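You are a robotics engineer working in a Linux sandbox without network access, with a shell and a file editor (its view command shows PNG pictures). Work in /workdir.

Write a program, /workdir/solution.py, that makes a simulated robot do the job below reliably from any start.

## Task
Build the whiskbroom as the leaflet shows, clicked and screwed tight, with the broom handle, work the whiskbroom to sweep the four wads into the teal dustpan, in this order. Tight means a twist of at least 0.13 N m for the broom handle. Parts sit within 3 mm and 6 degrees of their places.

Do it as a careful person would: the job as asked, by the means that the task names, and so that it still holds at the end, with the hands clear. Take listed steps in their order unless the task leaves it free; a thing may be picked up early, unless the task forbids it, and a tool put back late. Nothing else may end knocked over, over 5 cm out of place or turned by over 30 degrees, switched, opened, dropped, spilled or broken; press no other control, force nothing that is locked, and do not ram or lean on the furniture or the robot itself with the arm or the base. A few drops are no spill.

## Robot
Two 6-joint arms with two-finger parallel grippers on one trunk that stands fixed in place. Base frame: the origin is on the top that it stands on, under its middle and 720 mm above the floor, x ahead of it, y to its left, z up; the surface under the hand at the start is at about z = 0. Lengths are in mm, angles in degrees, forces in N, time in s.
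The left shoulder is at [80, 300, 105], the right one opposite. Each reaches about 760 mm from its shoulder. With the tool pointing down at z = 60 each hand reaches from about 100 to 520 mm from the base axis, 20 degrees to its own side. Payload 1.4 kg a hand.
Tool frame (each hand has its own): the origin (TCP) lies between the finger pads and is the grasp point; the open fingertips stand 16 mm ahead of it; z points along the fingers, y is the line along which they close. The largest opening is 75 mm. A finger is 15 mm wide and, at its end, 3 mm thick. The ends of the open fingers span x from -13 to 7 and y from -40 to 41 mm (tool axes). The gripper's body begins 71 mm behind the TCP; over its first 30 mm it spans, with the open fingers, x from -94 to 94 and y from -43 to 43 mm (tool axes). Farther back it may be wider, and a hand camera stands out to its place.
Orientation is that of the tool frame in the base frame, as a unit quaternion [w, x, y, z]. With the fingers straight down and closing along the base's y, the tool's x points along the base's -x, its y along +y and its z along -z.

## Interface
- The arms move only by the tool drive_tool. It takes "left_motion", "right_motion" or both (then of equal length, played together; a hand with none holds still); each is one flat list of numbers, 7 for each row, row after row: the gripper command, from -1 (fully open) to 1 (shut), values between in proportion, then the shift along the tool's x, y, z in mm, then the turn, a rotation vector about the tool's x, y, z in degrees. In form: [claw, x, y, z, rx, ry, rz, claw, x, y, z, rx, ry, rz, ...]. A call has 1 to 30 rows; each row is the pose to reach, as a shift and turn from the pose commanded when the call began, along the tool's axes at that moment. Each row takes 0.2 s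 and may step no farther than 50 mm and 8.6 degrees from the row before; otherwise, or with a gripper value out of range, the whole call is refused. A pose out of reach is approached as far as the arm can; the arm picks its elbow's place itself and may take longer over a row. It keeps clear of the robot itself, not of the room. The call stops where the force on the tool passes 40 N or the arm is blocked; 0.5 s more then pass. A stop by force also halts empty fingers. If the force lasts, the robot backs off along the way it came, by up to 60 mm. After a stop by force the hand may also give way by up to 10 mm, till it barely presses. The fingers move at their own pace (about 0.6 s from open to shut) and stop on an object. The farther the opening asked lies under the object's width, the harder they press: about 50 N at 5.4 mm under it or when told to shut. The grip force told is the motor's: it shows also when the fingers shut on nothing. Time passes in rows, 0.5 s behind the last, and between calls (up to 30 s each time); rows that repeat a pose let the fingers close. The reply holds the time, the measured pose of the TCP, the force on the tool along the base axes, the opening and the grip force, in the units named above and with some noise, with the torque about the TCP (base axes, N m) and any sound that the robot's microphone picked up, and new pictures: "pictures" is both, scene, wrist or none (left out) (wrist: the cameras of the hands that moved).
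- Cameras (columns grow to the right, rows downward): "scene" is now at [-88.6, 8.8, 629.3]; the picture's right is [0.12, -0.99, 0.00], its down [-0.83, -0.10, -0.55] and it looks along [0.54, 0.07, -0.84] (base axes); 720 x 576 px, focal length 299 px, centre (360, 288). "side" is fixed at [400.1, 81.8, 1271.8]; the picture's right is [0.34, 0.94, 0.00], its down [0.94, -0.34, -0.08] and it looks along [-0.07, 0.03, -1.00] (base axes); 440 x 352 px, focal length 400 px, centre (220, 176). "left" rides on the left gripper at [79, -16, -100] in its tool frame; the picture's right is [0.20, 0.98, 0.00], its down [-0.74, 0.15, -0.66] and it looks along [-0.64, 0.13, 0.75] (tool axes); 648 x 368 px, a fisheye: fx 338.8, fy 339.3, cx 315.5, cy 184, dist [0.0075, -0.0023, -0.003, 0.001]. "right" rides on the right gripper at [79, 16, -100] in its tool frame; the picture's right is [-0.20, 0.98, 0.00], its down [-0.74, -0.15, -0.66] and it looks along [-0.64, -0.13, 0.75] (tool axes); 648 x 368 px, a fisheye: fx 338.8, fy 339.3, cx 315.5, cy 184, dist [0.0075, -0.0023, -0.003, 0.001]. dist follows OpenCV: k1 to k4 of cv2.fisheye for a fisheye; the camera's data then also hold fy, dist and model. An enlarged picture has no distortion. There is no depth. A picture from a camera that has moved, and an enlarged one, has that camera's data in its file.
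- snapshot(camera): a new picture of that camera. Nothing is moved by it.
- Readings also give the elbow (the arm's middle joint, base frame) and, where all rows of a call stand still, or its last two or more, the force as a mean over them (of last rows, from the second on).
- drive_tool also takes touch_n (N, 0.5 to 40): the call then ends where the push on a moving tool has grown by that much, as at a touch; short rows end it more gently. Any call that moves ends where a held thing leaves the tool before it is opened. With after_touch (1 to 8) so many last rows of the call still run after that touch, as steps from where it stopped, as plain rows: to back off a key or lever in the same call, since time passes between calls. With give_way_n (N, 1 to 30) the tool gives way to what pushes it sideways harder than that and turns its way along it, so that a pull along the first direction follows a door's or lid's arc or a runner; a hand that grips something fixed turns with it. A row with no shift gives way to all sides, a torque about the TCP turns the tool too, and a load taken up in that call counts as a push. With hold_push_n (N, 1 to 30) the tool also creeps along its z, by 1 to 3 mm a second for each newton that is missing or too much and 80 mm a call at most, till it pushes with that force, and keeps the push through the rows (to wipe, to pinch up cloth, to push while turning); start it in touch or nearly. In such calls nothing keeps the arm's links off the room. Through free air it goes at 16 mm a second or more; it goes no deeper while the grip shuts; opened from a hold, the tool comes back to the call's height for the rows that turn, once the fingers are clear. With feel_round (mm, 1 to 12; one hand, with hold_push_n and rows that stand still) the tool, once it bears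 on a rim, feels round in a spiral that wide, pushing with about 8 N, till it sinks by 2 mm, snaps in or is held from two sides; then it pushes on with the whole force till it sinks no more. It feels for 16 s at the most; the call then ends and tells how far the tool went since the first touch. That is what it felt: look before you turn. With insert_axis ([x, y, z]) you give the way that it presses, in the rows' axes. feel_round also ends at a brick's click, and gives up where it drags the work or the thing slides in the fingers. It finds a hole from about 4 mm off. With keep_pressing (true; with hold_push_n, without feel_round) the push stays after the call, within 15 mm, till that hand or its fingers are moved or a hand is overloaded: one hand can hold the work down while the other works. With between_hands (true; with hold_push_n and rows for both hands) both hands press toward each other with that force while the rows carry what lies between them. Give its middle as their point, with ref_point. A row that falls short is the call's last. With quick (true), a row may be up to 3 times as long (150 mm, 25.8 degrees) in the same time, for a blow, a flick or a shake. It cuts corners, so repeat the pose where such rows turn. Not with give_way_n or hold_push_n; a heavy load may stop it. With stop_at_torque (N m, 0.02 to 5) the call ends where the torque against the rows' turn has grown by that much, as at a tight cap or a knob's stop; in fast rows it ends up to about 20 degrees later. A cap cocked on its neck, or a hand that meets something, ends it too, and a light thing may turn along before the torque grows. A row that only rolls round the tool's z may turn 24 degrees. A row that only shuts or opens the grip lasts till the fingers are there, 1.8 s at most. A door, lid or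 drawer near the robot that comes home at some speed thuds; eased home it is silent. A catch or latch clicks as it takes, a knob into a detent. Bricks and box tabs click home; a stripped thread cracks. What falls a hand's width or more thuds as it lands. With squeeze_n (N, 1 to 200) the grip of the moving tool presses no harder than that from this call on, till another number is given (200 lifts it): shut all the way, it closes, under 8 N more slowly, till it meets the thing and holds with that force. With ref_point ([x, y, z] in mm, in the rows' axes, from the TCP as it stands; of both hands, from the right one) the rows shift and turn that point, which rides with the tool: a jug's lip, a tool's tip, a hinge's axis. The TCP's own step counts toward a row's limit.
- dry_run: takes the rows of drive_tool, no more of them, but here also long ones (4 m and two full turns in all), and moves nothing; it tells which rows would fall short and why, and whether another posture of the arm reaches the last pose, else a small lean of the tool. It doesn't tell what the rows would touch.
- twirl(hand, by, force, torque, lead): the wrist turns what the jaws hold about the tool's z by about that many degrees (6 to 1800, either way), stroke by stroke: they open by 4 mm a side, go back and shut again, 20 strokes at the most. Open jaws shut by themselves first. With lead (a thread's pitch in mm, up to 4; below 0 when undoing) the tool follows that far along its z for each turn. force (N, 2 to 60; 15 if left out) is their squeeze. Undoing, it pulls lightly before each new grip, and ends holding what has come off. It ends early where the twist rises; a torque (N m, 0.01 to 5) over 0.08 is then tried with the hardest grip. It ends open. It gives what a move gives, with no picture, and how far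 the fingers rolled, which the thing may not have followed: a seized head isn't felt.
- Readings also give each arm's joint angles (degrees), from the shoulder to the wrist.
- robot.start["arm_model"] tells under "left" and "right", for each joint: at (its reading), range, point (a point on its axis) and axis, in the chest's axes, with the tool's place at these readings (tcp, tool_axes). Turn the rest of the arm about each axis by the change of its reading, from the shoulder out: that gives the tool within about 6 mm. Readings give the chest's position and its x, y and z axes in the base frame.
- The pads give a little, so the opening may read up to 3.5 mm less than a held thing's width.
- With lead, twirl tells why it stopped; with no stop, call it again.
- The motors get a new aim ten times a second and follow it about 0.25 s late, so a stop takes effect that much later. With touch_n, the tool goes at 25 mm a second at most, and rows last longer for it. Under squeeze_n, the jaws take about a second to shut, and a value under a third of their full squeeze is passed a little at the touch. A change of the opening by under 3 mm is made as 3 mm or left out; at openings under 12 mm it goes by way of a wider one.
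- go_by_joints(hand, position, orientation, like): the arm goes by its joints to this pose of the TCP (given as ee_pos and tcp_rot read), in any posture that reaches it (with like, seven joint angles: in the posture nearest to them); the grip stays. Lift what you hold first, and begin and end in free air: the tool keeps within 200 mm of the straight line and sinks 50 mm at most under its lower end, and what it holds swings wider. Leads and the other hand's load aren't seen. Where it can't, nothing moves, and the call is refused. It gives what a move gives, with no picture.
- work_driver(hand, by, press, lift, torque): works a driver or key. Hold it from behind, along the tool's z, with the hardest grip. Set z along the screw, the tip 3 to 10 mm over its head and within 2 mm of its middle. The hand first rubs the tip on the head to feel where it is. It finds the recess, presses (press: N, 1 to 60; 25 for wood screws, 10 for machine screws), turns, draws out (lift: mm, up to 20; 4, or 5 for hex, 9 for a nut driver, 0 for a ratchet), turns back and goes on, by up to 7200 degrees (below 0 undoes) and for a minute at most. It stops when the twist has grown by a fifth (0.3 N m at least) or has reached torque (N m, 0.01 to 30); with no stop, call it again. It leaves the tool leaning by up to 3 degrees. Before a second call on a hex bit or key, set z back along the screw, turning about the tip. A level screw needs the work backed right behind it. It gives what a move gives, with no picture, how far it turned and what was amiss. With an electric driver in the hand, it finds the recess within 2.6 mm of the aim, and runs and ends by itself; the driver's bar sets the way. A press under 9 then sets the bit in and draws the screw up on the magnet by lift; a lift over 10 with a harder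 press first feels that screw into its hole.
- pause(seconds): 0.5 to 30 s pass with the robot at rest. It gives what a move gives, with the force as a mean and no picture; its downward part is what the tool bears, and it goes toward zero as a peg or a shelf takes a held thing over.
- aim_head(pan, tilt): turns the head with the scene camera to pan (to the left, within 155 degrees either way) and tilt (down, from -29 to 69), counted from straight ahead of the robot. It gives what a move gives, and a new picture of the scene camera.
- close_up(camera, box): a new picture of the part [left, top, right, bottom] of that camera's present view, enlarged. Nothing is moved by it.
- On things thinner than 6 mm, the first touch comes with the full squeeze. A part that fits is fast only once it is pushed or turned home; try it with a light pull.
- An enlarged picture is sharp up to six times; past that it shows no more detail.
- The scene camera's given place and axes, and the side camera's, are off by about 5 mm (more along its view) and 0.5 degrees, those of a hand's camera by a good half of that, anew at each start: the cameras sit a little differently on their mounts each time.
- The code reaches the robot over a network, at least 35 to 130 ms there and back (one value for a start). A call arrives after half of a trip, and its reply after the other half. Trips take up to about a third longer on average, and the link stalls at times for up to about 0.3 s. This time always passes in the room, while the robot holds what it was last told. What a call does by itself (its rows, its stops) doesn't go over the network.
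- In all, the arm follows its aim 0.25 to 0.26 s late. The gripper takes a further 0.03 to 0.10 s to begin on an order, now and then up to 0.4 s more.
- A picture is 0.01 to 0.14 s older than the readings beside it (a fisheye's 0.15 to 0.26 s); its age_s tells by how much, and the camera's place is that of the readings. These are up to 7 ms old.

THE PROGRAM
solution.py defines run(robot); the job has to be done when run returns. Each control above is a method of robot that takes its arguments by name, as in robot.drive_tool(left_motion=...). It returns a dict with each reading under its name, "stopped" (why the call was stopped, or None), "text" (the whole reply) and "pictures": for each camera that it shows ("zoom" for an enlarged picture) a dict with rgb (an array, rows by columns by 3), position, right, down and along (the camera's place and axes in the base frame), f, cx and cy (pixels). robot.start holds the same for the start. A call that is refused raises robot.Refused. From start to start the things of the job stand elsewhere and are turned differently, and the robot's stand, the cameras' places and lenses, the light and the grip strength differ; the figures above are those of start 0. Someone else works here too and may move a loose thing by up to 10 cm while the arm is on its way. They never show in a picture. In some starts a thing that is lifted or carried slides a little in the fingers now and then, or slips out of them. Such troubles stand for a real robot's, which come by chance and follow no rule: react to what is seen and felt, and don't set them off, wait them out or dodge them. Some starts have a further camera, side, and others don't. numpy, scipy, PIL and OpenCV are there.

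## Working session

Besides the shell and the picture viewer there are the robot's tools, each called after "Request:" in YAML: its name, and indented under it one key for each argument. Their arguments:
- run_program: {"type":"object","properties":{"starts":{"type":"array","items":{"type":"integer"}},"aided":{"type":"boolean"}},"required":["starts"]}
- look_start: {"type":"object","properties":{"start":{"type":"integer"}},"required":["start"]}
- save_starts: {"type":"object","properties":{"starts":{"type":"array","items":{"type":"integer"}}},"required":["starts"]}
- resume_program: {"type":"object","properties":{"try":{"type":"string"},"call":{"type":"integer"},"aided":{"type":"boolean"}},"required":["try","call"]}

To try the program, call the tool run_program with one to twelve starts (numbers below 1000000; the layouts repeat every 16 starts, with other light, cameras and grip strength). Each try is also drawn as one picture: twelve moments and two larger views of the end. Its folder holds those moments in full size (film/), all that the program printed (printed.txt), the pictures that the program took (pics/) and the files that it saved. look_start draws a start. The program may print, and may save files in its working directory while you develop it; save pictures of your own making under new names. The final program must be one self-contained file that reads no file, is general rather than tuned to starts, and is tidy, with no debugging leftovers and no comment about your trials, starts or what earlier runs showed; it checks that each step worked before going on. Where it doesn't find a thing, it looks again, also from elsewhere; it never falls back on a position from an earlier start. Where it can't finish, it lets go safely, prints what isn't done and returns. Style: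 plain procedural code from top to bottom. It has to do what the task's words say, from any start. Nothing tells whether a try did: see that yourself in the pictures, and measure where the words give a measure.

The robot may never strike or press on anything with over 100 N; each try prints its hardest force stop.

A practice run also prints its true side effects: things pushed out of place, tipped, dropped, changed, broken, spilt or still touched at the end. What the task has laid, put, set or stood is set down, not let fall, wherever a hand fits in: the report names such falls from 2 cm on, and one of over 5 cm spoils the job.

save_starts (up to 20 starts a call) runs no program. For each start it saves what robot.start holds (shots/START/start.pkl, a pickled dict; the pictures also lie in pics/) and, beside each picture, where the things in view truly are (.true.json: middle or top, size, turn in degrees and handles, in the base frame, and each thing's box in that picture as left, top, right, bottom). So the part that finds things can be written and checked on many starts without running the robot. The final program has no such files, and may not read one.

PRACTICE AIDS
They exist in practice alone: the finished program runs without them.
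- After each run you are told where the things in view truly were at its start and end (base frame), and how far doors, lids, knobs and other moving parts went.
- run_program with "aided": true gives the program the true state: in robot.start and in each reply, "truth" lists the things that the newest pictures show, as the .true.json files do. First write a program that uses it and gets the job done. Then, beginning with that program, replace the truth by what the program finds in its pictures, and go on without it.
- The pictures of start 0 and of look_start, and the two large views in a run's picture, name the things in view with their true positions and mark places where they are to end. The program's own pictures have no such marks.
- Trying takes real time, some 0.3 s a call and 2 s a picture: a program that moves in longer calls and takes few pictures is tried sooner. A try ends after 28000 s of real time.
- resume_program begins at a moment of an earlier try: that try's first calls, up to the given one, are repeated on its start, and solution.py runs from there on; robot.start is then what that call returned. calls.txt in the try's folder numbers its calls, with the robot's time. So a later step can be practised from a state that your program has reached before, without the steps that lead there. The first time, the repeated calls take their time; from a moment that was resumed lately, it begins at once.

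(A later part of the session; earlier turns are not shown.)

```bash
cd /workdir && cat src/10_math.py src/20_arm.py
```

```text
"""Build the whiskbroom in its jig and sweep the wads into the dustpan.

Lengths are in mm and angles in degrees. A pose is a 4 x 4 matrix. All places are
kept in the kit's frame: its origin is on the table under the middle of the jig,
x points away from the robot, y along the bristle bar to the left, and z up.
Each arm learns where it truly is in that frame from its own camera's pictures.
"""
import math

import cv2
import numpy as np
from scipy.ndimage import minimum_filter1d
from scipy.optimize import least_squares
from scipy.spatial import ConvexHull
from scipy.spatial.distance import cdist


class Trouble(Exception):
    """A step could not be done; the message says which."""


# ---------------------------------------------------------------- poses

UP = np.array([0.0, 0.0, 1.0])


def unit(v):
    v = np.asarray(v, float)
    return v / np.maximum(np.linalg.norm(v, axis=-1, keepdims=True), 1e-12)


def length(v):
    return float(np.linalg.norm(v))


def wrap(angle, period=360.0):
    return (angle + period / 2) % period - period / 2


def heading(v):
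    return math.degrees(math.atan2(v[1], v[0]))


def angle_between(a, b):
    return math.degrees(math.acos(np.clip(unit(a) @ unit(b), -1, 1)))


def shift(x, y=None, z=None):
    pose = np.eye(4)
    pose[:3, 3] = x if y is None else (x, y, z)
    return pose


def turn(vector):
    pose = np.eye(4)
    pose[:3, :3] = cv2.Rodrigues(np.radians(np.asarray(vector, float)))[0]
    return pose


def turn_x(angle):
    return turn([angle, 0, 0])


def turn_y(angle):
    return turn([0, angle, 0])


def turn_z(angle):
    return turn([0, 0, angle])


def turn_vector(pose):
    """The rotation vector of a pose."""
    r = pose[:3, :3]
    v = np.array([r[2, 1] - r[1, 2], r[0, 2] - r[2, 0], r[1, 0] - r[0, 1]]) / 2
    sine, cosine = length(v), (np.trace(r) - 1) / 2
    if cosine < -0.99:
        return np.degrees(cv2.Rodrigues(np.ascontiguousarray(r))[0].ravel())
    return unit(v) * math.degrees(math.atan2(sine, cosine))


def inverse(pose):
    back = np.eye(4)
    back[:3, :3] = pose[:3, :3].T
    back[:3, 3] = -pose[:3, :3].T @ pose[:3, 3]
    return back


def carry(pose, points):
    return np.asarray(points, float) @ pose[:3, :3].T + pose[:3, 3]


def nudged(pose, change):
    """The pose shifted and turned about its own origin, along the outer axes."""
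    new = pose.copy()
    new[:3, :3] = turn(change[3:6])[:3, :3] @ pose[:3, :3]
    new[:3, 3] += change[:3]
    return new


def change_between(a, b):
    """The change that nudges pose a to pose b."""
    return np.r_[b[:3, 3] - a[:3, 3], turn_vector(b[:3, :3] @ a[:3, :3].T)]


def frame(origin, z, x):
    """The pose with this origin and z axis whose x axis is nearest to x."""
    pose = shift(origin)
    pose[:3, 2] = unit(z)
    pose[:3, 1] = unit(np.cross(z, x))
    pose[:3, 0] = np.cross(pose[:3, 1], pose[:3, 2])
    return pose


def leaning(point, toward, lean):
    """A tool pose with level jaws that leans from straight down toward a heading.

    With a lean above zero the camera is on the lower side.
    """
    return shift(point) @ turn_z(toward) @ turn_y(180 - lean)


# ---------------------------------------------------------------- arm model

SIDE = {"left": 1, "right": -1}
OTHER = {"left": "right", "right": "left"}
JOINT_RANGE = np.array([[-148, 173], [-88, 118], [24, 175], [-88, 88], [2, 178], [-118, 118.0]])
WRIST_TO_TOOL = np.array([44, 0, 166.2])
LINK_MASS = (0, 1.47, 0.98, 0.47, 0.4, 0.7)
WEIGHTS = {"broom": (1.5, (0, 0, 115)), "dustpan": (1.0, (30, 0, 15))}
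JOINT_LEVER = np.array([8, 8, 7, 5, 4, 2.5])
FRICTION_LAG = np.array([0.2, 0.3, 0.35, 0.55, 0.55, 0.65])
STIFFNESS = np.radians([360, 360, 360, 14.5, 11, 10])
PARKED = {"left": np.array([-35, 0, 75, 60, 90, 0.0]), "right": np.array([-10, 0, 75, 60, 90, 0.0])}

# An arm's calibration: base pose, joint offsets, camera mount, sag per N m, play.
BASE, OFFSET, MOUNT, SAG, PLAY = (slice(6 * i, 6 * i + 6) for i in range(5))
CALIBRATION_GUESS = np.r_[[0] * 18, 0, 0.04, 0.03, 0.27, 0.65, 0, -0.1, -0.05, -0.02, -0.03, -0.03, -0.1]
CALIBRATION_DOUBT = np.r_[45, 40, 6, 0.7, 1, 5, 0.01, 0.7, 1, 4, 3, 4, 4, 2.5, 4, 0.25, 0.25, 0.25,
                          0.001, 0.02, 0.04, 0.1, 0.2, 0.001, [0.04] * 6]

arms = {}
world = {}


def links(hand, joints):
    """The poses of the six links and of the tool by the drawing, in the base frame."""
    s = SIDE[hand]
    steps = (shift(60, 300 * s, 104.9) @ turn_z(-s * joints[0]),
             shift(20, 0, 0) @ turn_y(joints[1]),
             shift(0, 0, 264) @ turn_y(joints[2]),
             shift(-60, 0, 245) @ turn_y(joints[3]),
             shift(0, 0, 74) @ turn_x(-s * (joints[4] - 90)),
             turn_z(-s * joints[5]),
             shift(WRIST_TO_TOOL))
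    poses = [steps[0]]
    for step in steps[1:]:
        poses.append(poses[-1] @ step)
    return poses


def drawn_joints(hand, pose):
    """The joint angles for a tool pose, or an array of poses, in the base frame."""
    s = SIDE[hand]
    r = pose[..., :3, :3]
    x, y, z = np.moveaxis(pose[..., :3, 3] - r @ WRIST_TO_TOOL - (60, 300 * s, 104.9), -1, 0)
    swing = np.arctan2(y, x)
    aside = [np.cos(swing) * r[..., 1, i] - np.sin(swing) * r[..., 0, i] for i in range(3)]
    pitch = np.arctan2(np.cos(swing) * r[..., 0, 2] + np.sin(swing) * r[..., 1, 2], r[..., 2, 2]) % (2 * np.pi)
    out, high = np.hypot(x, y) - 20 - 74 * np.sin(pitch), z - 74 * np.cos(pitch)
    forearm = math.hypot(60, 245)
    bend = np.arccos(np.clip((out ** 2 + high ** 2 - 264 ** 2 - forearm ** 2) / (2 * 264 * forearm), -1, 1))
    shoulder = np.arctan2(out, high) - np.arctan2(forearm * np.sin(bend), 264 + forearm * np.cos(bend))
    elbow = bend + math.atan2(60, 245)
    return np.degrees(np.stack([-s * swing, shoulder, elbow, pitch - shoulder - elbow,
                                np.pi / 2 + s * np.arcsin(np.clip(aside[2], -1, 1)),
                                -s * np.arctan2(aside[0], aside[1])], -1))


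def joint_axes(hand, poses):
    s = SIDE[hand]
    return np.array([-s * poses[0][:3, 2], poses[1][:3, 1], poses[2][:3, 1], poses[3][:3, 1],
                     -s * poses[4][:3, 0], -s * poses[5][:3, 2]])


def load_torques(hand, poses):
    """The torque that the weight of the held thing puts on each joint, in N m."""
    name, in_tool = arms[hand].get("held", ("", None))
    if name not in WEIGHTS:
        return np.zeros(6)
    weight, centre = WEIGHTS[name]
    levers = carry(poses[6] @ in_tool, centre) - np.array([pose[:3, 3] for pose in poses[:6]])
    return (joint_axes(hand, poses) * np.cross(levers, -weight * UP)).sum(1) / 1000


def weight_torques(hand, joints):
    """The torque of the weight of the arm and its load on each joint, in N m."""
    poses = links(hand, joints)
    at = np.array([pose[:3, 3] for pose in poses[:6]])
    centres = np.array([at[0], (at[1] + at[2]) / 2, (at[2] + at[3]) / 2, 0.3 * at[3] + 0.7 * at[4],
                        carry(poses[5], [0, 0, 10]), carry(poses[5], [5, 0, 90])])
    levers = np.array([LINK_MASS[i:] @ (centres[i:] - at[i]) for i in range(6)])
    return (joint_axes(hand, poses) * np.cross(levers, -9.81 * UP)).sum(1) / 1000 + load_torques(hand, poses)


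def base_pose(calibration):
    return nudged(np.eye(4), calibration[BASE])


def true_links(hand, joints):
    """Where the links and the tool truly are when the joints read like this."""
    c = arms[hand]["calibration"]
    base = base_pose(c)
    return [base @ pose for pose in links(hand, joints + c[OFFSET] + c[SAG] * weight_torques(hand, joints))]


def lead_for(hand, joints, point, force, torque=(0, 0, 0)):
    """How far each joint's aim must lead for the tool to bear with a force at a point and with a torque."""
    poses = true_links(hand, joints)
    levers = (point - np.array([pose[:3, 3] for pose in poses[:6]])) / 1000
    torques = (joint_axes(hand, poses) * (np.cross(levers, force) + torque)).sum(1)
    return torques * (1 / STIFFNESS + arms[hand]["calibration"][SAG])


def tool_at(hand, joints):
    return true_links(hand, joints)[-1]


def rough_joints(hand, poses):
    """The joint readings for tool poses if the arm did not sag."""
    c = arms[hand]["calibration"]
    return drawn_joints(hand, inverse(base_pose(c)) @ poses) - c[OFFSET]


def joints_for(hand, pose, spare=1.5):
    """The joint readings that truly bring the tool to a pose, or None if it is out of reach."""
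    joints = rough_joints(hand, pose)
    if joint_room(joints) < spare - 1:
        return None
    joints = joints - arms[hand]["calibration"][SAG] * weight_torques(hand, joints)
    return joints if joint_room(joints) >= spare else None


def joint_room(joints):
    """How far the nearest joint is from its end stop; a nearly stretched elbow counts as one."""
    return np.minimum(joints - JOINT_RANGE[:, 0], JOINT_RANGE[:, 1] - joints).min(-1)


def read_pose(hand):
    """The tool's pose in the base frame as the motors tell it."""
    reading = world["reading"]
    w, *v = unit(reading[hand + "_tcp_rot"])
    return shift(reading[hand + "_ee_pos"]) @ turn(unit(v) * 2 * math.degrees(math.atan2(length(v), w)))


def read_joints(hand):
    return drawn_joints(hand, read_pose(hand))


def arm_state(hand):
    """The joint readings, the weight on each joint and the side from which each is pulled."""
    joints = read_joints(hand)
    return joints, weight_torques(hand, joints), arms[hand]["pull"]


def note_aim(hand, aim):
    """Keep track of how a new aim takes up first the friction and then the play of each joint."""
    arm = arms[hand]
    ahead = arm["lag"] + aim - arm["aim"]
    arm["aim"], arm["lag"] = aim, np.clip(ahead, -FRICTION_LAG, FRICTION_LAG)
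    arm["pull"] = np.clip(arm["pull"] + (ahead - arm["lag"]) / 0.1, -1, 1)


def tool_in_state(hand, state, c):
    joints, torques, pull = state
    return base_pose(c) @ links(hand, joints + c[OFFSET] + c[SAG] * torques + c[PLAY] * pull)[-1]


def camera_mount(hand, c):
    return nudged(arms[hand]["mount"], c[MOUNT])


def tool_now(hand):
    return tool_in_state(hand, arm_state(hand), arms[hand]["calibration"])


def opening(hand):
    return world["reading"][hand + "_width"]


def recalibrate(hand):
    """Fit the arm's calibration to all camera poses that were measured on the kit."""
    arm = arms[hand]

    def misfit(c):
        mount = camera_mount(hand, c)
        rows = [(c - CALIBRATION_GUESS) / CALIBRATION_DOUBT]
        for state, camera, weight in arm["fixes"]:
            row = weight @ change_between(camera, tool_in_state(hand, state, c) @ mount)
            rows.append(row / (1 + row @ row / 20) ** 0.25)
        if "mount seen" in arm:
            rows.append(arm["mount seen"][1] @ change_between(arm["mount seen"][0], mount))
        return np.concatenate(rows)

    fit = least_squares(misfit, arm["calibration"], x_scale=np.minimum(CALIBRATION_DOUBT, 3), max_nfev=8)
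    arm["calibration"], arm["doubt"] = fit.x, np.linalg.inv(fit.jac.T @ fit.jac)


def expected_camera(hand, state):
    """Where the calibration puts the hand's camera, and the covariance of that pose."""
    c = arms[hand]["calibration"]
    cameras = [tool_in_state(hand, state, c + d) @ camera_mount(hand, c + d)
               for d in np.vstack([np.zeros(len(c)), 0.001 * np.eye(len(c))])]
    slopes = np.array([change_between(cameras[0], camera) for camera in cameras[1:]]).T / 0.001
    return cameras[0], slopes @ arms[hand]["doubt"] @ slopes.T
```

```bash
cd /workdir && cat src/30_shapes.py src/40_see.py
```

```text
# ---------------------------------------------------------------- shapes
# A solid is a convex body: its corners, its planes and its edges with the two faces at each.


def solid(corners):
    corners = np.asarray(corners, float)
    hull = ConvexHull(corners)
    edges, faces = [], []
    for i, triangle in enumerate(hull.simplices):
        for k, j in enumerate(hull.neighbors[i]):
            if j > i and hull.equations[i, :3] @ hull.equations[j, :3] < 0.9999:
                edges.append(corners[np.delete(triangle, k)])
                faces.append(hull.equations[[i, j], :3])
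    return {"corners": corners[hull.vertices], "planes": np.unique(hull.equations.round(5), axis=0),
            "edges": np.array(edges), "faces": np.array(faces)}


def block(xs, ys, zs):
    return solid([(x, y, z) for x in xs for y in ys for z in zs])


def box(half_x, half_y, z0, z1, x=0.0, y=0.0):
    return block((x - half_x, x + half_x), (y - half_y, y + half_y), (z0, z1))


def circle(radius, z, sides=24):
    a = np.arange(sides) * 2 * np.pi / sides
    return np.c_[radius * np.cos(a), radius * np.sin(a), np.full(sides, z)]


def drum(*rings, sides=24):
    """A round solid through rings given as (radius, z)."""
    return solid(np.vstack([circle(radius, z, sides) for radius, z in rings]))


def outline(points):
    """The edges of a closed polygon."""
    points = np.asarray(points, float)
    return np.stack([points, np.roll(points, -1, 0)], 1)


def rectangle(half_x, half_y, z, x=0.0, y=0.0):
    return outline([(x + a * half_x, y + b * half_y, z) for a, b in ((-1, -1), (1, -1), (1, 1), (-1, 1))])


def placed_planes(shape, pose):
    """The planes of each solid of a shape that stands at a pose."""
    out = []
    for body in shape:
        normals = body["planes"][:, :3] @ pose[:3, :3].T
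        out.append(np.c_[normals, body["planes"][:, 3] - normals @ pose[:3, 3]])
    return out


def ray_span(planes, origin, rays):
    """How far along each ray it enters and leaves a solid."""
    slope = rays @ planes[:, :3].T
    slope[np.abs(slope) < 1e-9] = 1e-9
    t = -(planes[:, :3] @ origin + planes[:, 3]) / slope
    return np.where(slope < 0, t, -1e9).max(1), np.where(slope > 0, t, 1e9).min(1)


def hidden(solids, eye, points, depth=0.7):
    """Which points lie behind one of the solids as seen from the eye."""
    far = np.linalg.norm(points - eye, axis=1)
    rays = (points - eye) / far[:, None]
    out = np.zeros(len(points), bool)
    for planes in solids:
        enter, leave = ray_span(planes, eye, rays)
        out |= np.minimum(leave, far) - np.maximum(enter, 0) > depth
    return out


def gaps(solids, points):
    """About how far each point is from the nearest of the solids; below zero inside one."""
    firsts = np.cumsum([0] + [len(planes) for planes in solids[:-1]])
    planes = np.vstack(solids)
    return np.maximum.reduceat(points @ planes[:, :3].T + planes[:, 3], firsts, axis=1).min(1)


def finger_shape(width, side, pad=0.0):
    """One finger in the tool's frame: a plate that is given by x, thickness and z of its corners."""
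    pieces = (((6.5, 3, 15.5), (-6.5, 3, 15.5), (-55, 18, -38), (-55, 25, -69), (9.5, 25, -69), (8, 14, -30)),
              ((-55, 18, -38), (-94, 24, -51), (-94, 25, -69), (-55, 25, -69)))
    return [solid([(x + math.copysign(pad, x), side * (width / 2 + y), z + pad)
                   for x, thick, z in piece for y in (-pad, thick + pad)]) for piece in pieces]


def gripper_shape(width, pad=1.5):
    return [block((-96, 9), (-46, 46), (-200, -60))] + finger_shape(width, 1, pad) + finger_shape(width, -1, pad)


UPPER_ARM = box(32, 32, 0, 264)
FOREARM = box(30, 30, 0, 270, x=-60)

# The kit.
MAT_TOP = 9.3
BAR_TOP = 101.0
HOLDER_TOP = 41.3
SLOTS = [25.5 * (i - 2.5) for i in range(6)]
HOLDERS = [(x, y) for x in (-150, -40) for y in (155, 215, 275)]
MAT = box(119.8, 299.6, 0, MAT_TOP, x=-90.1)
POSTS = [box(23.8, 8.85, MAT_TOP, 97, y=y) for y in (-88.85, 88.85)]
HOLDER_BLOCKS = [box(12, 16.8, MAT_TOP, HOLDER_TOP, x, y) for x, y in HOLDERS]
BAR = [box(15, 88, 89, BAR_TOP)]
BAR_LINES = np.vstack([rectangle(15, 88, BAR_TOP)] + [rectangle(5.9, 10.85, BAR_TOP, y=y) for y in SLOTS])
GRID_LINES = np.array([[(-30.4 + 50 * i, -295, MAT_TOP), (-30.4 + 50 * i, 295, MAT_TOP)] for i in range(-3, 2)]
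                      + [[(-205, 29.6 + 50 * i, MAT_TOP), (25, 29.6 + 50 * i, MAT_TOP)] for i in range(-6, 6)])
MAT_LINES = rectangle(119.8, 299.6, MAT_TOP, x=-90.1)
HANDLE_PEG = (-95, -190, MAT_TOP)
SPARE_PEG = box(8, 8, MAT_TOP, 21, -95, -265)
LEAFLET = [solid([(x, y, z) for x, z in ((-9, 0), (183, 270), (198, 0), (198, 270)) for y in (-217, 217)])]

# The parts, each with its origin in the middle of its underside as it stands in the broom.
TUFT = [solid(np.vstack([box(5.45, 11.75, 1, 2)["corners"], box(4.75, 10.05, 70, 70.7)["corners"]])), box(5.8, 10.7, 70.7, 84.3),
        solid(np.vstack([box(9, 12.2, 84.3, 95.5)["corners"], box(7.5, 10.7, 96, 97)["corners"]]))]
SHOULDER = [solid([(x, side * y, z) for x in (-15, 15) for side in (-1, 1)
                   for y, z in ((83, 0), (83, 16), (69, 26.5), (16, 47.7))]),
            drum((12, 47.7), (12, 54)), drum((5, 54), (5, 74.8), (3.8, 76), sides=12)]
COLLAR = [drum((14.5, 0), (14.5, 12))]
HANDLE = [drum((10.5, 0), (10.5, 59.8)), drum((8.5, 59.8), (8.5, 113.7), (7.25, 115))]
SLEEVE = [drum((12.6, 0), (12.6, 47))]
RING = shift(0, 0, 19) @ turn_y(90)
CAP = [drum((12.5, 0), (12.5, 11.5), (10.5, 13.5)),
       {**solid(carry(RING, drum((6.8, -1.75), (7.75, 0), (6.8, 1.75), sides=16)["corners"])), "ring": True}]
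BRISTLE_REACH = 76.0
BROOM_IN_JIG = shift(0, 0, 16.7)
BROOM = [solid(body["corners"] + (0, 0, seat - 16.7)) for shape, seat in (
    (SHOULDER[:2], 101), (BAR, 0), ([box(6, BRISTLE_REACH, 0.7, 72.3)], 16.7), (COLLAR, 155), (HANDLE[:1], 167.5),
    (SLEEVE, 227.3), (CAP[:1], 274.7), ([drum((7.75, 13.5), (7.75, 26.7), sides=8)], 274.7)) for body in shape]

# The dustpan has its origin under the middle of its back wall and its mouth toward x.
LIP, CREST, PAN_INSIDE = 130.0, 87.0, 91.5
PAN_HANDLE = shift(0, 0, 41) @ turn_y(-84.3)
PAN = [block((-2, CREST), (-94, 94), (0, 3)),
       solid([(x, y, z) for x, z in ((LIP, 0), (CREST, 0), (CREST, 7.6)) for y in (-94, 94)]),
       block((-2.2, 0.3), (-94, 94), (0, 48)),
       *(solid([(x, side * y, z) for x, z in ((-2, 0), (-2, 48), (49, 48), (119, 3), (119, 0)) for y in (PAN_INSIDE, 94)])
         for side in (-1, 1)),
       solid(carry(PAN_HANDLE, drum((9.5, 0), (11.5, 40), (10.5, 116), (5, 128), sides=12)["corners"]))]
WAD = [drum((8, 0), (15, 8), (15, 19), (8, 27), sides=8)]


def holes(radius, *heights):
    return np.vstack([outline(circle(radius, z, 16)) for z in heights])


def part(shape, colours, lines=np.zeros((0, 2, 3)), lying=()):
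    """What a thing looks like: its solids with their colours, further lines on it, and how it may rest."""
    corners = np.vstack([body["corners"] for body in shape])
    centre = (corners.min(0) + corners.max(0)) / 2
    rests = [tip @ shift(-centre) for tip in [np.eye(4), *lying]]
    return {"shape": shape, "colours": colours, "lines": lines, "centre": centre,
            "radius": np.linalg.norm(corners - centre, axis=1).max(),
            "rests": [shift(0, 0, -carry(rest, corners)[:, 2].min()) @ rest for rest in rests]}


TUFTS = [f"tuft {i + 1}" for i in range(6)]
WADS = [f"{colour} wad" for colour in ("amber", "red", "purple", "green")]
PARTS = {"bar": part(BAR, ["orange"], BAR_LINES[4:]),
         "shoulder": part(SHOULDER, ["orange"] * 3, rectangle(10.7, 78, 0), [turn_y(90)]),
         "collar": part(COLLAR, ["teal"], holes(5.8, 0, 12), [turn_y(90)]),
         "handle": part(HANDLE, ["white"] * 2, lying=[turn_y(91)]),
         "sleeve": part(SLEEVE, ["black"], holes(9.1, 0, 47), [turn_y(90)]),
         "cap": part(CAP, ["teal"] * 2, holes(9.1, 0),
                     [turn_y(tip) @ turn_z(spin) for tip in (90, 124) for spin in (0, 45, 90, 135)]),
         **{name: part(TUFT, ["brown", "black", "black"], lying=[turn_y(88), turn_x(90)]) for name in TUFTS},
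         "broom": part(BROOM, ["orange"] * 3 + ["brown", "teal", "white", "black", "teal", "teal"],
                       lying=[turn_y(90), turn_y(-90)]),
         "dustpan": part(PAN, ["teal", "slate"] + ["teal"] * 4),
         **{name: part(WAD, name.split()[:1]) for name in WADS}}


# ---------------------------------------------------------------- pictures

# Spaces that the arms keep out of until they have been looked at.
UNSEEN = ("parts' space", "leaflet's space", "dustpan's space", "cloth's space", "edge's space", "work space")


def call(control, **arguments):
    """Use one of the robot's controls and keep its readings."""
    try:
        reply = getattr(world["robot"], control)(**arguments)
    except world["robot"].Refused as refusal:
        raise Trouble(f"the robot refused: {refusal}") from None
    if "left_ee_pos" in reply:
        world["reading"] = reply
    world["heard"] += str(reply.get("heard", ""))
    return reply


def hand_solids(hand):
    """The solids of an arm with its gripper and of what it holds, by name."""
    poses = true_links(hand, read_joints(hand))
    solids = {hand: placed_planes(gripper_shape(opening(hand)), tool_now(hand))
              + placed_planes([UPPER_ARM], poses[1]) + placed_planes([FOREARM], poses[2])}
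    if "held" in arms[hand]:
        name, in_tool = arms[hand]["held"]
        solids[name] = placed_planes(PARTS[name]["shape"], tool_now(hand) @ in_tool)
    return solids


def take_picture(hand, target=None, radius=0.0):
    """An enlarged picture by a hand's camera of a ball round the target, or a wide one."""
    arm = arms[hand]
    state = arm_state(hand)
    tool = tool_in_state(hand, state, arm["calibration"])
    camera = tool @ camera_mount(hand, arm["calibration"])
    window = [60, 0, 570, 200]
    if target is not None:
        focal, centre, (height, width) = arm["lens"]
        seen = carry(inverse(camera), target)
        off_axis = math.atan2(length(seen[:2]), seen[2])
        u, v = unit(seen[:2]) * off_axis * focal + centre
        half = np.clip(math.atan2(radius, length(seen)) * focal + max(0, 8 - v), 40, 300)
        u, v = np.clip(u, half, width - half), np.clip(v, 8, height - 8)
        tall = min(half, v, height - v)
        window = [int(round(x)) for x in (u - half, v - tall, u + half, v + tall)]
    shot = call("close_up", camera=hand, box=window)["pictures"]["zoom"]
    view = {"hand": hand, "state": state, "camera": camera, "opening": opening(hand), "rgb": shot["rgb"],
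            "f": shot["f"], "centre": np.array([shot["cx"], shot["cy"]]),
            "size": np.array(shot["rgb"].shape[1::-1])}
    view["log"] = np.log(cv2.GaussianBlur(shot["rgb"].astype(np.float32), (0, 0), 0.8) + 20)
    view["hands"] = {**hand_solids("left"), **hand_solids("right")}
    return view


def project(view, points, camera=None):
    seen = carry(inverse(view["camera"] if camera is None else camera), points)
    return seen[..., :2] / np.maximum(seen[..., 2:], 1e-3) * view["f"] + view["centre"]


def rays_through(view, pixels):
    return unit(np.c_[(pixels - view["centre"]) / view["f"], np.ones(len(pixels))] @ view["camera"][:3, :3].T)


def in_picture(view, pixels, border=0):
    return ((pixels > border) & (pixels < view["size"] - border)).all(-1)


def sample(image, pixels):
    """The image's values at pixels given in an array of any shape."""
    flat = pixels.reshape(-1, 2) - 0.5
    grid = np.zeros((len(flat) // 1000 + 1, 1000, 2), np.float32)
    grid.reshape(-1, 2)[:len(flat)] = flat
    values = cv2.remap(image, grid[..., 0], grid[..., 1], cv2.INTER_LINEAR, borderMode=cv2.BORDER_REPLICATE)
    return values.reshape((-1,) + image.shape[2:])[:len(flat)].reshape(pixels.shape[:-1] + image.shape[2:])


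def own_gripper(view):
    """The solids of the gripper that carries the view's camera."""
    mount = camera_mount(view["hand"], arms[view["hand"]]["calibration"])
    return placed_planes(gripper_shape(view["opening"]), view["camera"] @ inverse(mount))


def tones(view):
    """The logarithms of red over green, green over blue and brightness, all against the grey mat."""
    if "tones" not in view:
        smooth = np.log(cv2.GaussianBlur(view["rgb"].astype(np.float32), (0, 0), 1.0) + 4) - arms[view["hand"]]["grey"]
        view["tones"] = (smooth @ np.array([[1, 0, 1 / 3], [-1, 1, 1 / 3], [0, -1, 1 / 3]])).astype(np.float32)
    return view["tones"]


def edge_profiles(view, lines, screens, reach, thin, bristly):
    """How strong an edge, or a thin bright line, is up to reach pixels to both sides of lines in space.

    Bristles are striped, so the lines that are marked as bristly go by the brown on their left.
    Gives the points on the lines that can be seen, their pixels, the directions across the
    lines, the steps along these directions and the strength at each step.
    """
    eye = view["camera"][:3, 3]
    spans = lines[:, 1] - lines[:, 0]
    in_pixels = (np.linalg.norm(np.cross(spans, unit(lines.mean(1) - eye)), axis=1) * view["f"]
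                 / np.linalg.norm(lines.mean(1) - eye, axis=1))
    counts = np.clip(in_pixels / 14, 1, 80).astype(int)
    which = np.repeat(np.arange(len(lines)), counts)
    part = np.concatenate([(np.arange(n) + 0.5) / n for n in counts])
    points = lines[which, 0] + spans[which] * part[:, None]
    pixels = project(view, points)
    keep = in_picture(view, pixels, 8) & (in_pixels[which] > 1.5)
    keep[keep] = ~hidden(screens, eye, points[keep])
    which, points, pixels = which[keep], points[keep], pixels[keep]
    along = unit(project(view, points + 0.5 * unit(spans[which])) - pixels)
    across = along[:, ::-1] * (1, -1)
    wide = 1 + int(thin and view["f"] > 600) + int(thin and view["f"] > 1200)
    steps = np.arange(-reach - 3 * wide, reach + 3.01 * wide, 0.5)
    strip = along * np.minimum(7, 0.35 * in_pixels[which])[:, None]
    spots = (pixels[:, None, None] + across[:, None, None] * steps[:, None, None]
             + strip[:, None, None] * np.linspace(-1, 1, 9)[:, None])
    profile = sample(view["log"], spots).mean(2)
    middle = np.arange(6 * wide, len(steps) - 6 * wide)
    if thin:
        grey = profile.mean(2)
        strength = grey[:, middle] - np.maximum(grey[:, middle - 5 * wide], grey[:, middle + 5 * wide])
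    else:
        strength = np.linalg.norm(profile[:, middle + 2] - profile[:, middle - 2], axis=2)
    if np.any(bristly):
        some = bristly[which]
        brown = sample(tones(view), spots[some])[..., :2].sum(3).clip(0.1, 0.85).mean(2)
        strength[some] = (0.25 * strength[some] + brown[:, middle + 2] - brown[:, middle - 2]).clip(0)
    return points, pixels, across, steps[middle], strength


def find_edges(view, lines, screens, reach, thin=False, together=False, bristly=False):
    """Find the edges that belong to lines in space; together, they must agree on one shift in the picture.

    Gives for each find the point on its line, the pixel found and the direction of the
    search, and the number of places that were tried.
    """
    points, pixels, across, steps, strength = edge_profiles(view, lines, screens, reach, thin, bristly)
    rows = np.arange(len(points))
    favour = 1 - 0.4 * (steps / reach) ** 2
    if together and len(points):
        blur = max(1.0, reach / 12)
        votes = cv2.GaussianBlur(cv2.dilate(np.minimum(strength, 0.2), np.ones((1, int(2 * blur) | 1))), (0, 1), 2 * blur)
        shifts = np.mgrid[-1:1:41j, -1:1:41j].reshape(2, -1).T * reach
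        shifts = shifts[np.linalg.norm(shifts, axis=1) < reach - 0.5]
        totals = votes[rows, ((shifts @ across.T + reach) * 2).astype(int)].sum(1)
        moved = across @ shifts[(totals * (1 - 0.15 * (shifts ** 2).sum(1) / reach ** 2)).argmax()]
        favour = 1 - 0.6 * ((steps - moved[:, None]) / (3 * blur)) ** 2
    best = np.clip((strength * favour).argmax(1), 1, len(steps) - 2)
    before, peak, after = (strength[rows, best + i] for i in (-1, 0, 1))
    found = steps[best] + 0.5 * np.clip(0.5 * (before - after) / np.minimum(before - 2 * peak + after, -1e-9), -1, 1)
    good = (peak >= before) & (peak >= after) & ((0.012 < peak) & (peak < 0.15) if thin else peak > 0.06)
    return points[good], (pixels + across * found[:, None])[good], across[good], len(points)


def robust_fit(misfit, size, scale, prior):
    """Gauss-Newton from zero with Cauchy weights: the solution, its misfit and its information."""
    x = np.zeros(size)
    for _ in range(4):
        error, held = misfit(x), prior(x)
        slopes = np.array([(misfit(x + d) - error) / 0.01 for d in np.eye(size) * 0.01]).T
        stiff = np.array([(prior(x + d) - held) / 0.01 for d in np.eye(size) * 0.01]).T
        weighted = slopes.T / (1 + (error / scale) ** 2)
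        information = weighted @ slopes
        x = x - np.linalg.solve(information + stiff.T @ stiff, weighted @ error + stiff.T @ held)
    return x, misfit(x), information


# ---------------------------------------------------------------- finding the kit

def warmth(view):
    """How much redder than blue each pixel is than the grey gripper, and whether it is free of the gripper."""
    smooth = cv2.GaussianBlur(view["rgb"].astype(np.float32), (0, 0), 1.5) + 4
    warm = np.log(smooth[..., 0] / smooth[..., 2])
    pixels = np.mgrid[4:view["size"][0]:8, 4:view["size"][1]:8].T.astype(float)
    eye = view["camera"][:3, 3]
    covered = hidden(own_gripper(view), eye, eye + 400 * rays_through(view, pixels.reshape(-1, 2)))
    free = cv2.resize((~covered).reshape(pixels.shape[:2]).astype(np.float32), tuple(view["size"]))
    return np.dstack([warm - np.median(warm[free < 0.1]), free])


def colour_costs(view, changes):
    """How badly the colours of the kit and the table fit the picture if its camera is nudged in these ways."""
    bodies = ([(MAT, 0.0), (box(190, 400, -10, 0, x=-110), 0.65), (BAR[0], 1.1)]
              + [(body, 0.7) for body in POSTS + HOLDER_BLOCKS]
              + [(box(6, 10, HOLDER_TOP, 84, x, y), 0.9) for x, y in HOLDERS]
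              + [(box(9, 12, 84, 106, x, y), 0.0) for x, y in HOLDERS])
    if "warmth" not in view:
        view["warmth"] = warmth(view)
    eye, axes = view["camera"][:3, 3], view["camera"][:3, :3]
    rays = rays_through(view, np.mgrid[-60:view["size"][0] + 60:6, -60:view["size"][1] + 60:6].T.reshape(-1, 2))
    depth, which = np.full(len(rays), 800.0), np.full(len(rays), -1)
    for i, (body, _) in enumerate(bodies):
        enter, leave = ray_span(body["planes"], eye, rays)
        nearer = (enter < leave) & (enter > 0) & (enter < depth)
        depth[nearer], which[nearer] = enter[nearer], i
    keep = np.random.default_rng(0).random(len(rays)) < np.select([which > 1, which >= 0], [0.4, 0.1], 0)
    points, expected = (rays * depth[:, None])[keep], np.array([colour for _, colour in bodies])[which[keep]]
    costs = []
    for batch in np.array_split(changes, len(changes) // 200 + 1):
        seen = (points - batch[:, None, :3]) @ np.array([turn(change[3:])[:3, :3] @ axes for change in batch])
        pixels = seen[..., :2] / np.maximum(seen[..., 2:], 1) * view["f"] + view["centre"]
        values = sample(view["warmth"], pixels)
        weight = values[..., 1] * in_picture(view, pixels)
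        costs.append(((weight * np.minimum(np.abs(values[..., 0] - expected), 0.4)).sum(1) + 12) / (weight.sum(1) + 40))
    return np.concatenate(costs)


def rough_fix(view, doubt):
    """Bring the view's camera near its true pose by colours; doubt is the covariance of its error."""
    chance = np.random.default_rng(0)
    for count in (3000, 1000, 600, 400, 400, 400):
        changes = chance.multivariate_normal(np.zeros(6), doubt, count)
        best = changes[np.argsort(colour_costs(view, changes))[:24]]
        view["camera"] = nudged(view["camera"], best[:8].mean(0))
        doubt = 1.3 * np.cov(best.T) + 0.05 * doubt


def fine_fix(view, reaches, doubt):
    """Fit the view's camera pose to the lines of the mat and the bar.

    doubt is how far the pose may be off beforehand. Gives the share of the expected
    lines that were found, and the information that the picture holds about the pose.
    """
    expected = view["camera"]
    stiffness = 1 / np.repeat(doubt, 3)
    bar_shows = "bar" in world["built"] and "shoulder" not in world["built"]
    edges = np.vstack([MAT_LINES, BAR_LINES]) if bar_shows else MAT_LINES
    for reach in reaches:
        screens = all_solids(UNSEEN) + own_gripper(view)
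        finds = [find_edges(view, GRID_LINES, screens, reach, thin=True), find_edges(view, edges, screens, reach)]
        points, pixels, across = (np.vstack([find[i] for find in finds]) for i in range(3))
        if len(points) < 20:
            view["camera"] = expected
            return 0.0, None
        camera = view["camera"]
        change, error, information = robust_fit(
            lambda x: ((project(view, points, nudged(camera, x)) - pixels) * across).sum(1), 6, reach / 4,
            lambda x: stiffness * change_between(expected, nudged(camera, x)))
        view["camera"] = nudged(camera, change)
    return (np.abs(error) < reach / 3).sum() / (finds[0][3] + finds[1][3]), information


def fix_on_kit(view):
    """Calibrate the view's arm further by this picture; tells whether the kit was found in it."""
    hand = view["hand"]
    known = len(arms[hand]["fixes"])
    expected, doubt = expected_camera(hand, view["state"])
    view["camera"] = expected
    if max(np.diag(doubt) / np.repeat([2.5, 0.5], 3) ** 2) > 1:
        rough_fix(view, 1.5 * doubt)
    share, information = fine_fix(view, (12, 9, 6, 4, 3, 2) if known < 4 else (8, 5, 3, 2), (8, 2))
    if not known and share > 0.3:
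        squares = np.array([(x, y, 0, 0, 0, 0) for x in (-50, 0, 50) for y in (-100, -50, 0, 50, 100)])
        view["camera"] = nudged(view["camera"], squares[colour_costs(view, squares).argmin()])
        share, information = fine_fix(view, (6, 4, 3, 2), (8, 2))
    view["share"] = share
    if share > 0.5:
        spread = np.linalg.inv(information + 1e-4 * np.eye(6)) + np.diag(np.repeat([0.35, 0.08], 3) ** 2)
        surprise = change_between(expected, view["camera"])
        if surprise @ np.linalg.solve(doubt + spread, surprise) < 70:
            arms[hand]["fixes"].append((view["state"], view["camera"], np.linalg.cholesky(np.linalg.inv(spread)).T))
            recalibrate(hand)
            return True
    view["camera"] = expected
    return False
```

```bash
cd /workdir && cat src/45_parts.py
```

```text
# ---------------------------------------------------------------- finding parts

# Bounds on the three tones of each colour.
COLOURS = {"teal": ((-3, -0.35, -2.5), (-0.28, 0.12, 1)),
           "orange": ((0.25, 0.49, -1.3), (0.52, 1.0, 0.8)),
           "brown": ((0.24, 0.48, -1.8), (0.6, 1.1, 0.25)),
           "black": ((-0.25, -0.25, -4), (0.3, 0.32, -0.62)),
           "slate": ((-0.14, -0.14, -1.8), (0.16, 0.18, -0.18)),
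           "white": ((-0.08, -0.09, 0.12), (0.15, 0.16, 2)),
           "amber": ((0.37, 0.5, -1.3), (0.72, 1.1, 0.9)),
           "red": ((0.66, -0.2, -1.6), (1.6, 0.32, 0.9)),
           "purple": ((0.1, -1.0, -1.6), (0.6, -0.28, 0.9)),
           "green": ((-1.1, 0.24, -1.6), (-0.3, 0.9, 0.9))}
WARM = {"orange", "brown", "amber"}
GROUND = ("table", "mat", "room", "leaflet")


def learn_grey(hand, views):
    """Note how the mat looks to the hand's camera."""
    points = np.mgrid[-200:20:10, -120:120:10, MAT_TOP:MAT_TOP + 1].reshape(3, -1).T
    samples = [np.zeros((0, 3))]
    for view in views:
        pixels = project(view, points)
        seen = in_picture(view, pixels) & ~hidden(all_solids(UNSEEN) + own_gripper(view), view["camera"][:3, 3], points)
        samples.append(sample(view["rgb"], pixels[seen]))
    arms[hand]["grey"] = np.log(np.median(np.vstack(samples), 0) + 4)


def likeness(view, colour, points):
    """From -1 to 1, how much the picture has this colour where it shows the points; 0 outside it."""
    pixels = project(view, points)
    low, high = COLOURS[colour]
    seen = sample(tones(view), pixels)
    return np.clip((np.minimum(seen - low, high - seen) / (0.05, 0.07, 0.2)).min(-1), -1, 1) * in_picture(view, pixels)


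def screens_in(view, but):
    """The solids of all things and of both hands, by name."""
    solids = {name: thing["planes"] for name, thing in world["things"].items() if name not in UNSEEN}
    return {name: planes for name, planes in {**solids, **view["hands"]}.items() if name not in but}


def evidence(view, name, colour, points):
    """How much the picture speaks for a part at the points, given that known things may be in the way."""
    values = likeness(view, colour, points)
    eye = view["camera"][:3, 3]
    beyond = eye + unit(points - eye) * (np.linalg.norm(points - eye, axis=1)[:, None] + 400)
    for other, planes in screens_in(view, GROUND + (name,)).items():
        alike = (WARM if colour in WARM else {colour}) & set(
            PARTS[other]["colours"] if other in PARTS else ["black", "slate"] * (other in SIDE))
        doubtful = np.flatnonzero(values != 0 if alike else values < 0)
        values[doubtful[hidden(planes, eye, beyond[doubtful])]] = 0
    return values


def ground_level(points):
    """The height of the table, the mat or a holder under points."""
    flat = np.asarray(points)[..., :2]
    tops = [(body["corners"].min(0), body["corners"].max(0)) for body in [MAT] + HOLDER_BLOCKS]
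    return np.max([high[2] * ((flat > low[:2]) & (flat < high[:2])).all(-1) for low, high in tops], 0)


def middle_of(name, pose):
    return carry(pose, PARTS[name]["centre"])


def likely_places(name, views, centre, radius):
    """A few places on the table or the mat round a centre where the pictures agree on the part's colour."""
    part = PARTS[name]
    grid = np.moveaxis(np.mgrid[-radius:radius:6, -radius:radius:6], 0, -1) + np.asarray(centre[:2], float)
    flat = grid.reshape(-1, 2)
    votes = np.zeros(len(flat))
    for height in {round(carry(rest, part["centre"])[2] / 8) * 8 for rest in part["rests"]}:
        points = np.c_[flat, ground_level(flat) + height]
        some = np.flatnonzero(sum(likeness(view, part["colours"][0], points) > 0 for view in views) >= min(2, len(views)))
        some = some[gaps(all_solids(UNSEEN + (name, "table", "mat")), points[some]) > 0]
        votes[some] = np.maximum(votes[some], sum(evidence(view, name, part["colours"][0], points[some]) for view in views))
    votes = cv2.GaussianBlur(votes.reshape(grid.shape[:2]), (0, 0), part["radius"] / 20).ravel()
    places = []
    least = max(0.2, votes.max() / 4)
    while len(places) < 4 and votes.max() > least:
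        places.append(flat[votes.argmax()])
        votes[np.linalg.norm(flat - places[-1], axis=1) < max(20, part["radius"] / 2)] = 0
    return places


def patches(name, views, centre):
    """Small pictures of the evidence for a part round a place, all to the same scale."""
    part = PARTS[name]
    out = []
    for view in views:
        eye = view["camera"][:3, 3]
        far = length(centre - eye)
        patch = {"camera": frame(eye, centre - eye, view["camera"][:3, 0]), "centre": np.array([40.0, 40.0]),
                 "f": 40 * far / (1.3 * part["radius"] + 10)}
        points = eye + far * rays_through(patch, np.mgrid[0:80, 0:80].T.reshape(-1, 2))
        maps = {colour: evidence(view, name, colour, points).reshape(80, 80) for colour in set(part["colours"])}
        patch["maps"] = np.array([np.zeros((80, 80))] + [maps[colour] for colour in part["colours"]])
        if max(values.max() for values in maps.values()) > 0:
            out.append(patch)
    return out


def silhouette(name, patch, pose):
    """Which of the part's solids, counted from 1, each pixel of a patch shows."""
    labels = np.zeros((80, 80), np.uint8)
    for i, body in enumerate(PARTS[name]["shape"]):
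        corners = np.clip(project(patch, carry(pose, body["corners"])), -999, 999) * 16
        cv2.fillConvexPoly(labels, cv2.convexHull(corners.astype(np.int32)), i + 1, shift=4)
    return labels


def colour_score(name, small, pose):
    return sum(np.take_along_axis(patch["maps"], silhouette(name, patch, pose)[None], 0).sum() for patch in small)


def colour_match(name, views, pose):
    """From 0 to 1, how well the part's outline at a pose matches the blots of its colour."""
    match, either = 0.0, 30.0
    for patch in patches(name, views, middle_of(name, pose)):
        labels = silhouette(name, patch, pose)
        inside = np.take_along_axis(patch["maps"], labels[None], 0)
        around = patch["maps"].max(0)[(cv2.dilate(labels, np.ones((9, 9))) > 0) & (labels == 0)]
        match, either = match + inside.clip(0).sum(), either + np.abs(inside).sum() + around.sum()
    return match / either


def climb(name, small, pose, axes):
    """Shift and turn a pose along some of the six axes for as long as the colours fit better."""
    part = PARTS[name]
    best = colour_score(name, small, pose)
    for step in (0.24, 0.12, 0.06, 0.03, 0.015):
        better = True
        while better:
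            better = False
            for change in np.vstack([np.eye(6)[axes], -np.eye(6)[axes]]) * np.repeat([part["radius"], 80], 3) * step:
                trial = nudged(pose @ shift(part["centre"]), change) @ shift(-part["centre"])
                score = colour_score(name, small, trial)
                if score > best + 0.5:
                    pose, best, better = trial, score, True
    return best, pose


def ring_lines(eye):
    """The inner and the outer outline of the cap's ring as seen from an eye in the cap's frame."""
    core = carry(RING, circle(6, 0))
    across = 1.75 * unit(np.cross(np.roll(core, 1, 0) - np.roll(core, -1, 0), eye - core))
    return np.vstack([outline(core + across), outline(core - across)])


def visible_lines(name, pose, eye):
    """The outline and the sharp edges that a part at a pose turns toward the eye, and which of them bound bristles."""
    eye = carry(inverse(pose), eye)
    lines, bristly = [PARTS[name]["lines"]], [False]
    for body, colour in zip(PARTS[name]["shape"], PARTS[name]["colours"]):
        edges = body["edges"]
        facing = ((eye - edges[:, :1]) * body["faces"]).sum(2) > 0
        sharp = (body["faces"][:, 0] * body["faces"][:, 1]).sum(1) < 0.65
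        if colour == "brown":
            edges = edges[(facing[:, 0] != facing[:, 1]) & (np.abs(edges[:, 0, 2] - edges[:, 1, 2]) > 20)]
            leftward = np.cross(eye - edges[:, 0], edges[:, 1] - edges[:, 0])
            inside_left = (leftward * (body["corners"].mean(0) - edges[:, 0])).sum(1) > 0
            lines.append(np.where(inside_left[:, None, None], edges, edges[:, ::-1]))
        else:
            lines.append(ring_lines(eye) if "ring" in body else edges[(facing[:, 0] != facing[:, 1]) | (facing[:, 0] & sharp)])
        bristly.append(colour == "brown")
    return carry(pose, np.vstack(lines)), np.repeat(bristly, [len(some) for some in lines])


def fit_edges(views, poses, about, doubt, reach, close=0.5):
    """Move parts, given as poses by name, together until their edges lie on those in the pictures.

    doubt is how far they may be off along and round the axes of the pose about, and reach
    how far to search. Gives the motion and the share of the expected edges that were found that close.
    """
    def motion(change):
        return about @ nudged(np.eye(4), change) @ inverse(about)

    change = np.zeros(6)
    scales = [view["f"] / length(about[:3, 3] - view["camera"][:3, 3]) for view in views]
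    for span in (reach, reach / 2, 2.4 * close, 1.4 * close):
        moved = {name: motion(change) @ pose for name, pose in poses.items()}
        own = [placed_planes([body], pose)[0] for name, pose in moved.items() for body in PARTS[name]["shape"] if "ring" not in body]
        finds = []
        for view, scale in zip(views, scales):
            lines, bristly = map(np.concatenate, zip(*(visible_lines(*part, view["camera"][:3, 3]) for part in moved.items())))
            screens = own + sum(screens_in(view, poses).values(), [])
            finds.append(find_edges(view, lines, screens, max(2.0, span * scale), together=span > 2.4 * close, bristly=bristly))
        count = sum(len(find[0]) for find in finds)
        if count < 8:
            return np.eye(4), 0.0
        back, noise = inverse(motion(change)), 0.3 * math.sqrt(1 + count / 20)

        def misfit(x):
            return np.concatenate([((project(view, carry(motion(change + x) @ back, points)) - pixels) * across).sum(1)
                                   / scale / noise for view, scale, (points, pixels, across, _) in zip(views, scales, finds)])

        step, error, _ = robust_fit(misfit, 6, span / 2.5 / noise, lambda x: (change + x) / doubt)
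        change = change + step
    return motion(change), (np.abs(error) * noise < close).sum() / sum(find[3] for find in finds)


def refit(name, views, pose):
    """Fit a resting part to its edges; one that stands nearly upright is taken to stand straight."""
    centre, radius = PARTS[name]["centre"], PARTS[name]["radius"]
    close = max(0.5, radius / 110)
    motion, share = fit_edges(views, {name: pose}, shift(carry(pose, centre)), np.array([9, 9, 4, 6, 6, 12.0]), 6 * close, close)
    pose = motion @ pose
    if angle_between(pose[:3, 2], UP) < max(80 / radius, 2.5):
        pose = frame(carry(pose, centre), UP, pose[:3, 0]) @ shift(-centre)
        pose[2, 3] *= name != "dustpan"
        doubt = np.array([3, 3, 0.1 if name == "dustpan" else 2, 0.1, 0.1, 8])
        motion, share = fit_edges(views, {name: pose}, shift(carry(pose, centre)), doubt, 3 * close, close)
        pose = motion @ pose
    return pose, share


def height_over_ground(name, pose):
    corners = carry(pose, np.vstack([body["corners"] for body in PARTS[name]["shape"]]))
    return (corners[:, 2] - ground_level(corners)).min()


def best_pose(name, views, place, guesses=()):
    """The pose of a part that rests near a place, however it is turned, and how well that fits from 0 to 1."""
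    part = PARTS[name]
    foot = np.r_[place[:2], ground_level(place)]
    small = patches(name, views, carry(guesses[0] if guesses else shift(foot) @ part["rests"][-1], part["centre"]))
    trials = []
    for rest in part["rests"]:
        seeds = [shift(foot) @ turn_z(yaw) @ rest for yaw in range(0, 360, 20)]
        seeds.sort(key=lambda seed: -colour_score(name, small, seed))
        trials += [climb(name, small, seed, [0, 1, 5]) for seed in seeds[:max(2, 8 // len(part["rests"]))]]
    trials.sort(key=lambda trial: -trial[0])
    most = max([1, trials[0][0]] + [colour_score(name, small, guess) for guess in guesses])

    def judged(start):
        pose, share = refit(name, views, start)
        floating = np.clip((abs(height_over_ground(name, pose)) - 2) / 25, 0, 0.4)
        if any(length(middle_of(name, pose) - middle_of(name, guess)) < 3 for guess in guesses):
            floating = 0
        return share - floating + colour_score(name, small, pose) / most, share - floating, pose

    starts = [*guesses] + [start for _, pose in trials[:5] for start in (pose, climb(name, small, pose, list(range(6)))[1])]
    _, share, pose = max(map(judged, starts), key=lambda result: result[0])
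    if name == "cap":
        _, share, pose = max((judged(pose @ turn_z(spin)) for spin in range(0, 180, 12)), key=lambda result: result[0])
    sunk = -height_over_ground(name, pose)
    return shift(0, 0, sunk * (0 < sunk < 4)) @ pose, (share + colour_match(name, views, pose)) / 2


def find_parts(names, views, centre, radius):
    """Note where the pictures show these parts; of parts with one colour, the best fits are taken first."""
    for name in names:
        world["things"].pop(name, None)
    for colour in COLOURS:
        results = []
        for name in [name for name in names if PARTS[name]["colours"][0] == colour]:
            tried = []
            for place in likely_places(name, views, centre, radius):
                if all(length(place - other) > PARTS[name]["radius"] for other in tried):
                    pose, fit = best_pose(name, views, place)
                    results.append((fit, name, pose))
                    tried += [middle_of(name, pose)[:2]] * int(fit > 0.6)
        taken = {}
        for fit, name, pose in sorted(results, key=lambda result: -result[0]):
            if fit > 0.45 and name not in taken and all(length(middle_of(name, pose) - other) > 15 for other in taken.values()):
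                taken[name] = middle_of(name, pose)
                put_part(name, pose)


def find_leaflet(views):
    """Find the leaflet, which leans back behind the jig, by its white margin against the table."""
    along = np.arange(-200, 201, 25)
    paper = [(0.72 * z, y, z) for z in (3, 15) for y in along] + [(0.72 * z, y, z) for z in (20, 35, 50) for y in (-205, 205)]
    beside = [(x, y, 0) for x in (-3, -18) for y in along] + [(0.72 * z, y, z) for z in (20, 35, 50) for y in (-216, 216)]
    signs = np.repeat([1, -1], [len(paper), len(beside)])
    chance = np.random.default_rng(0)
    mean, spread = np.array([100, -200, 0.0]), np.array([35, 50, 4.0])
    for count in (3000, 500, 300, 300):
        trials = mean + spread * chance.normal(size=(count, 3))
        points = np.array([carry(shift(x, y, 0) @ turn_z(yaw), paper + beside) for x, y, yaw in trials])
        scores = sum(likeness(view, "white", points).clip(0) @ signs for view in views)
        best = trials[np.argsort(-scores)[:12]]
        mean, spread = best.mean(0), 1.5 * best.std(0) + (0.5, 2, 0.2)
    if scores.max() > 40:
        put_thing("leaflet", LEAFLET, shift(*mean[:2], 0) @ turn_z(mean[2]))
        world["things"].pop("leaflet's space", None)
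```

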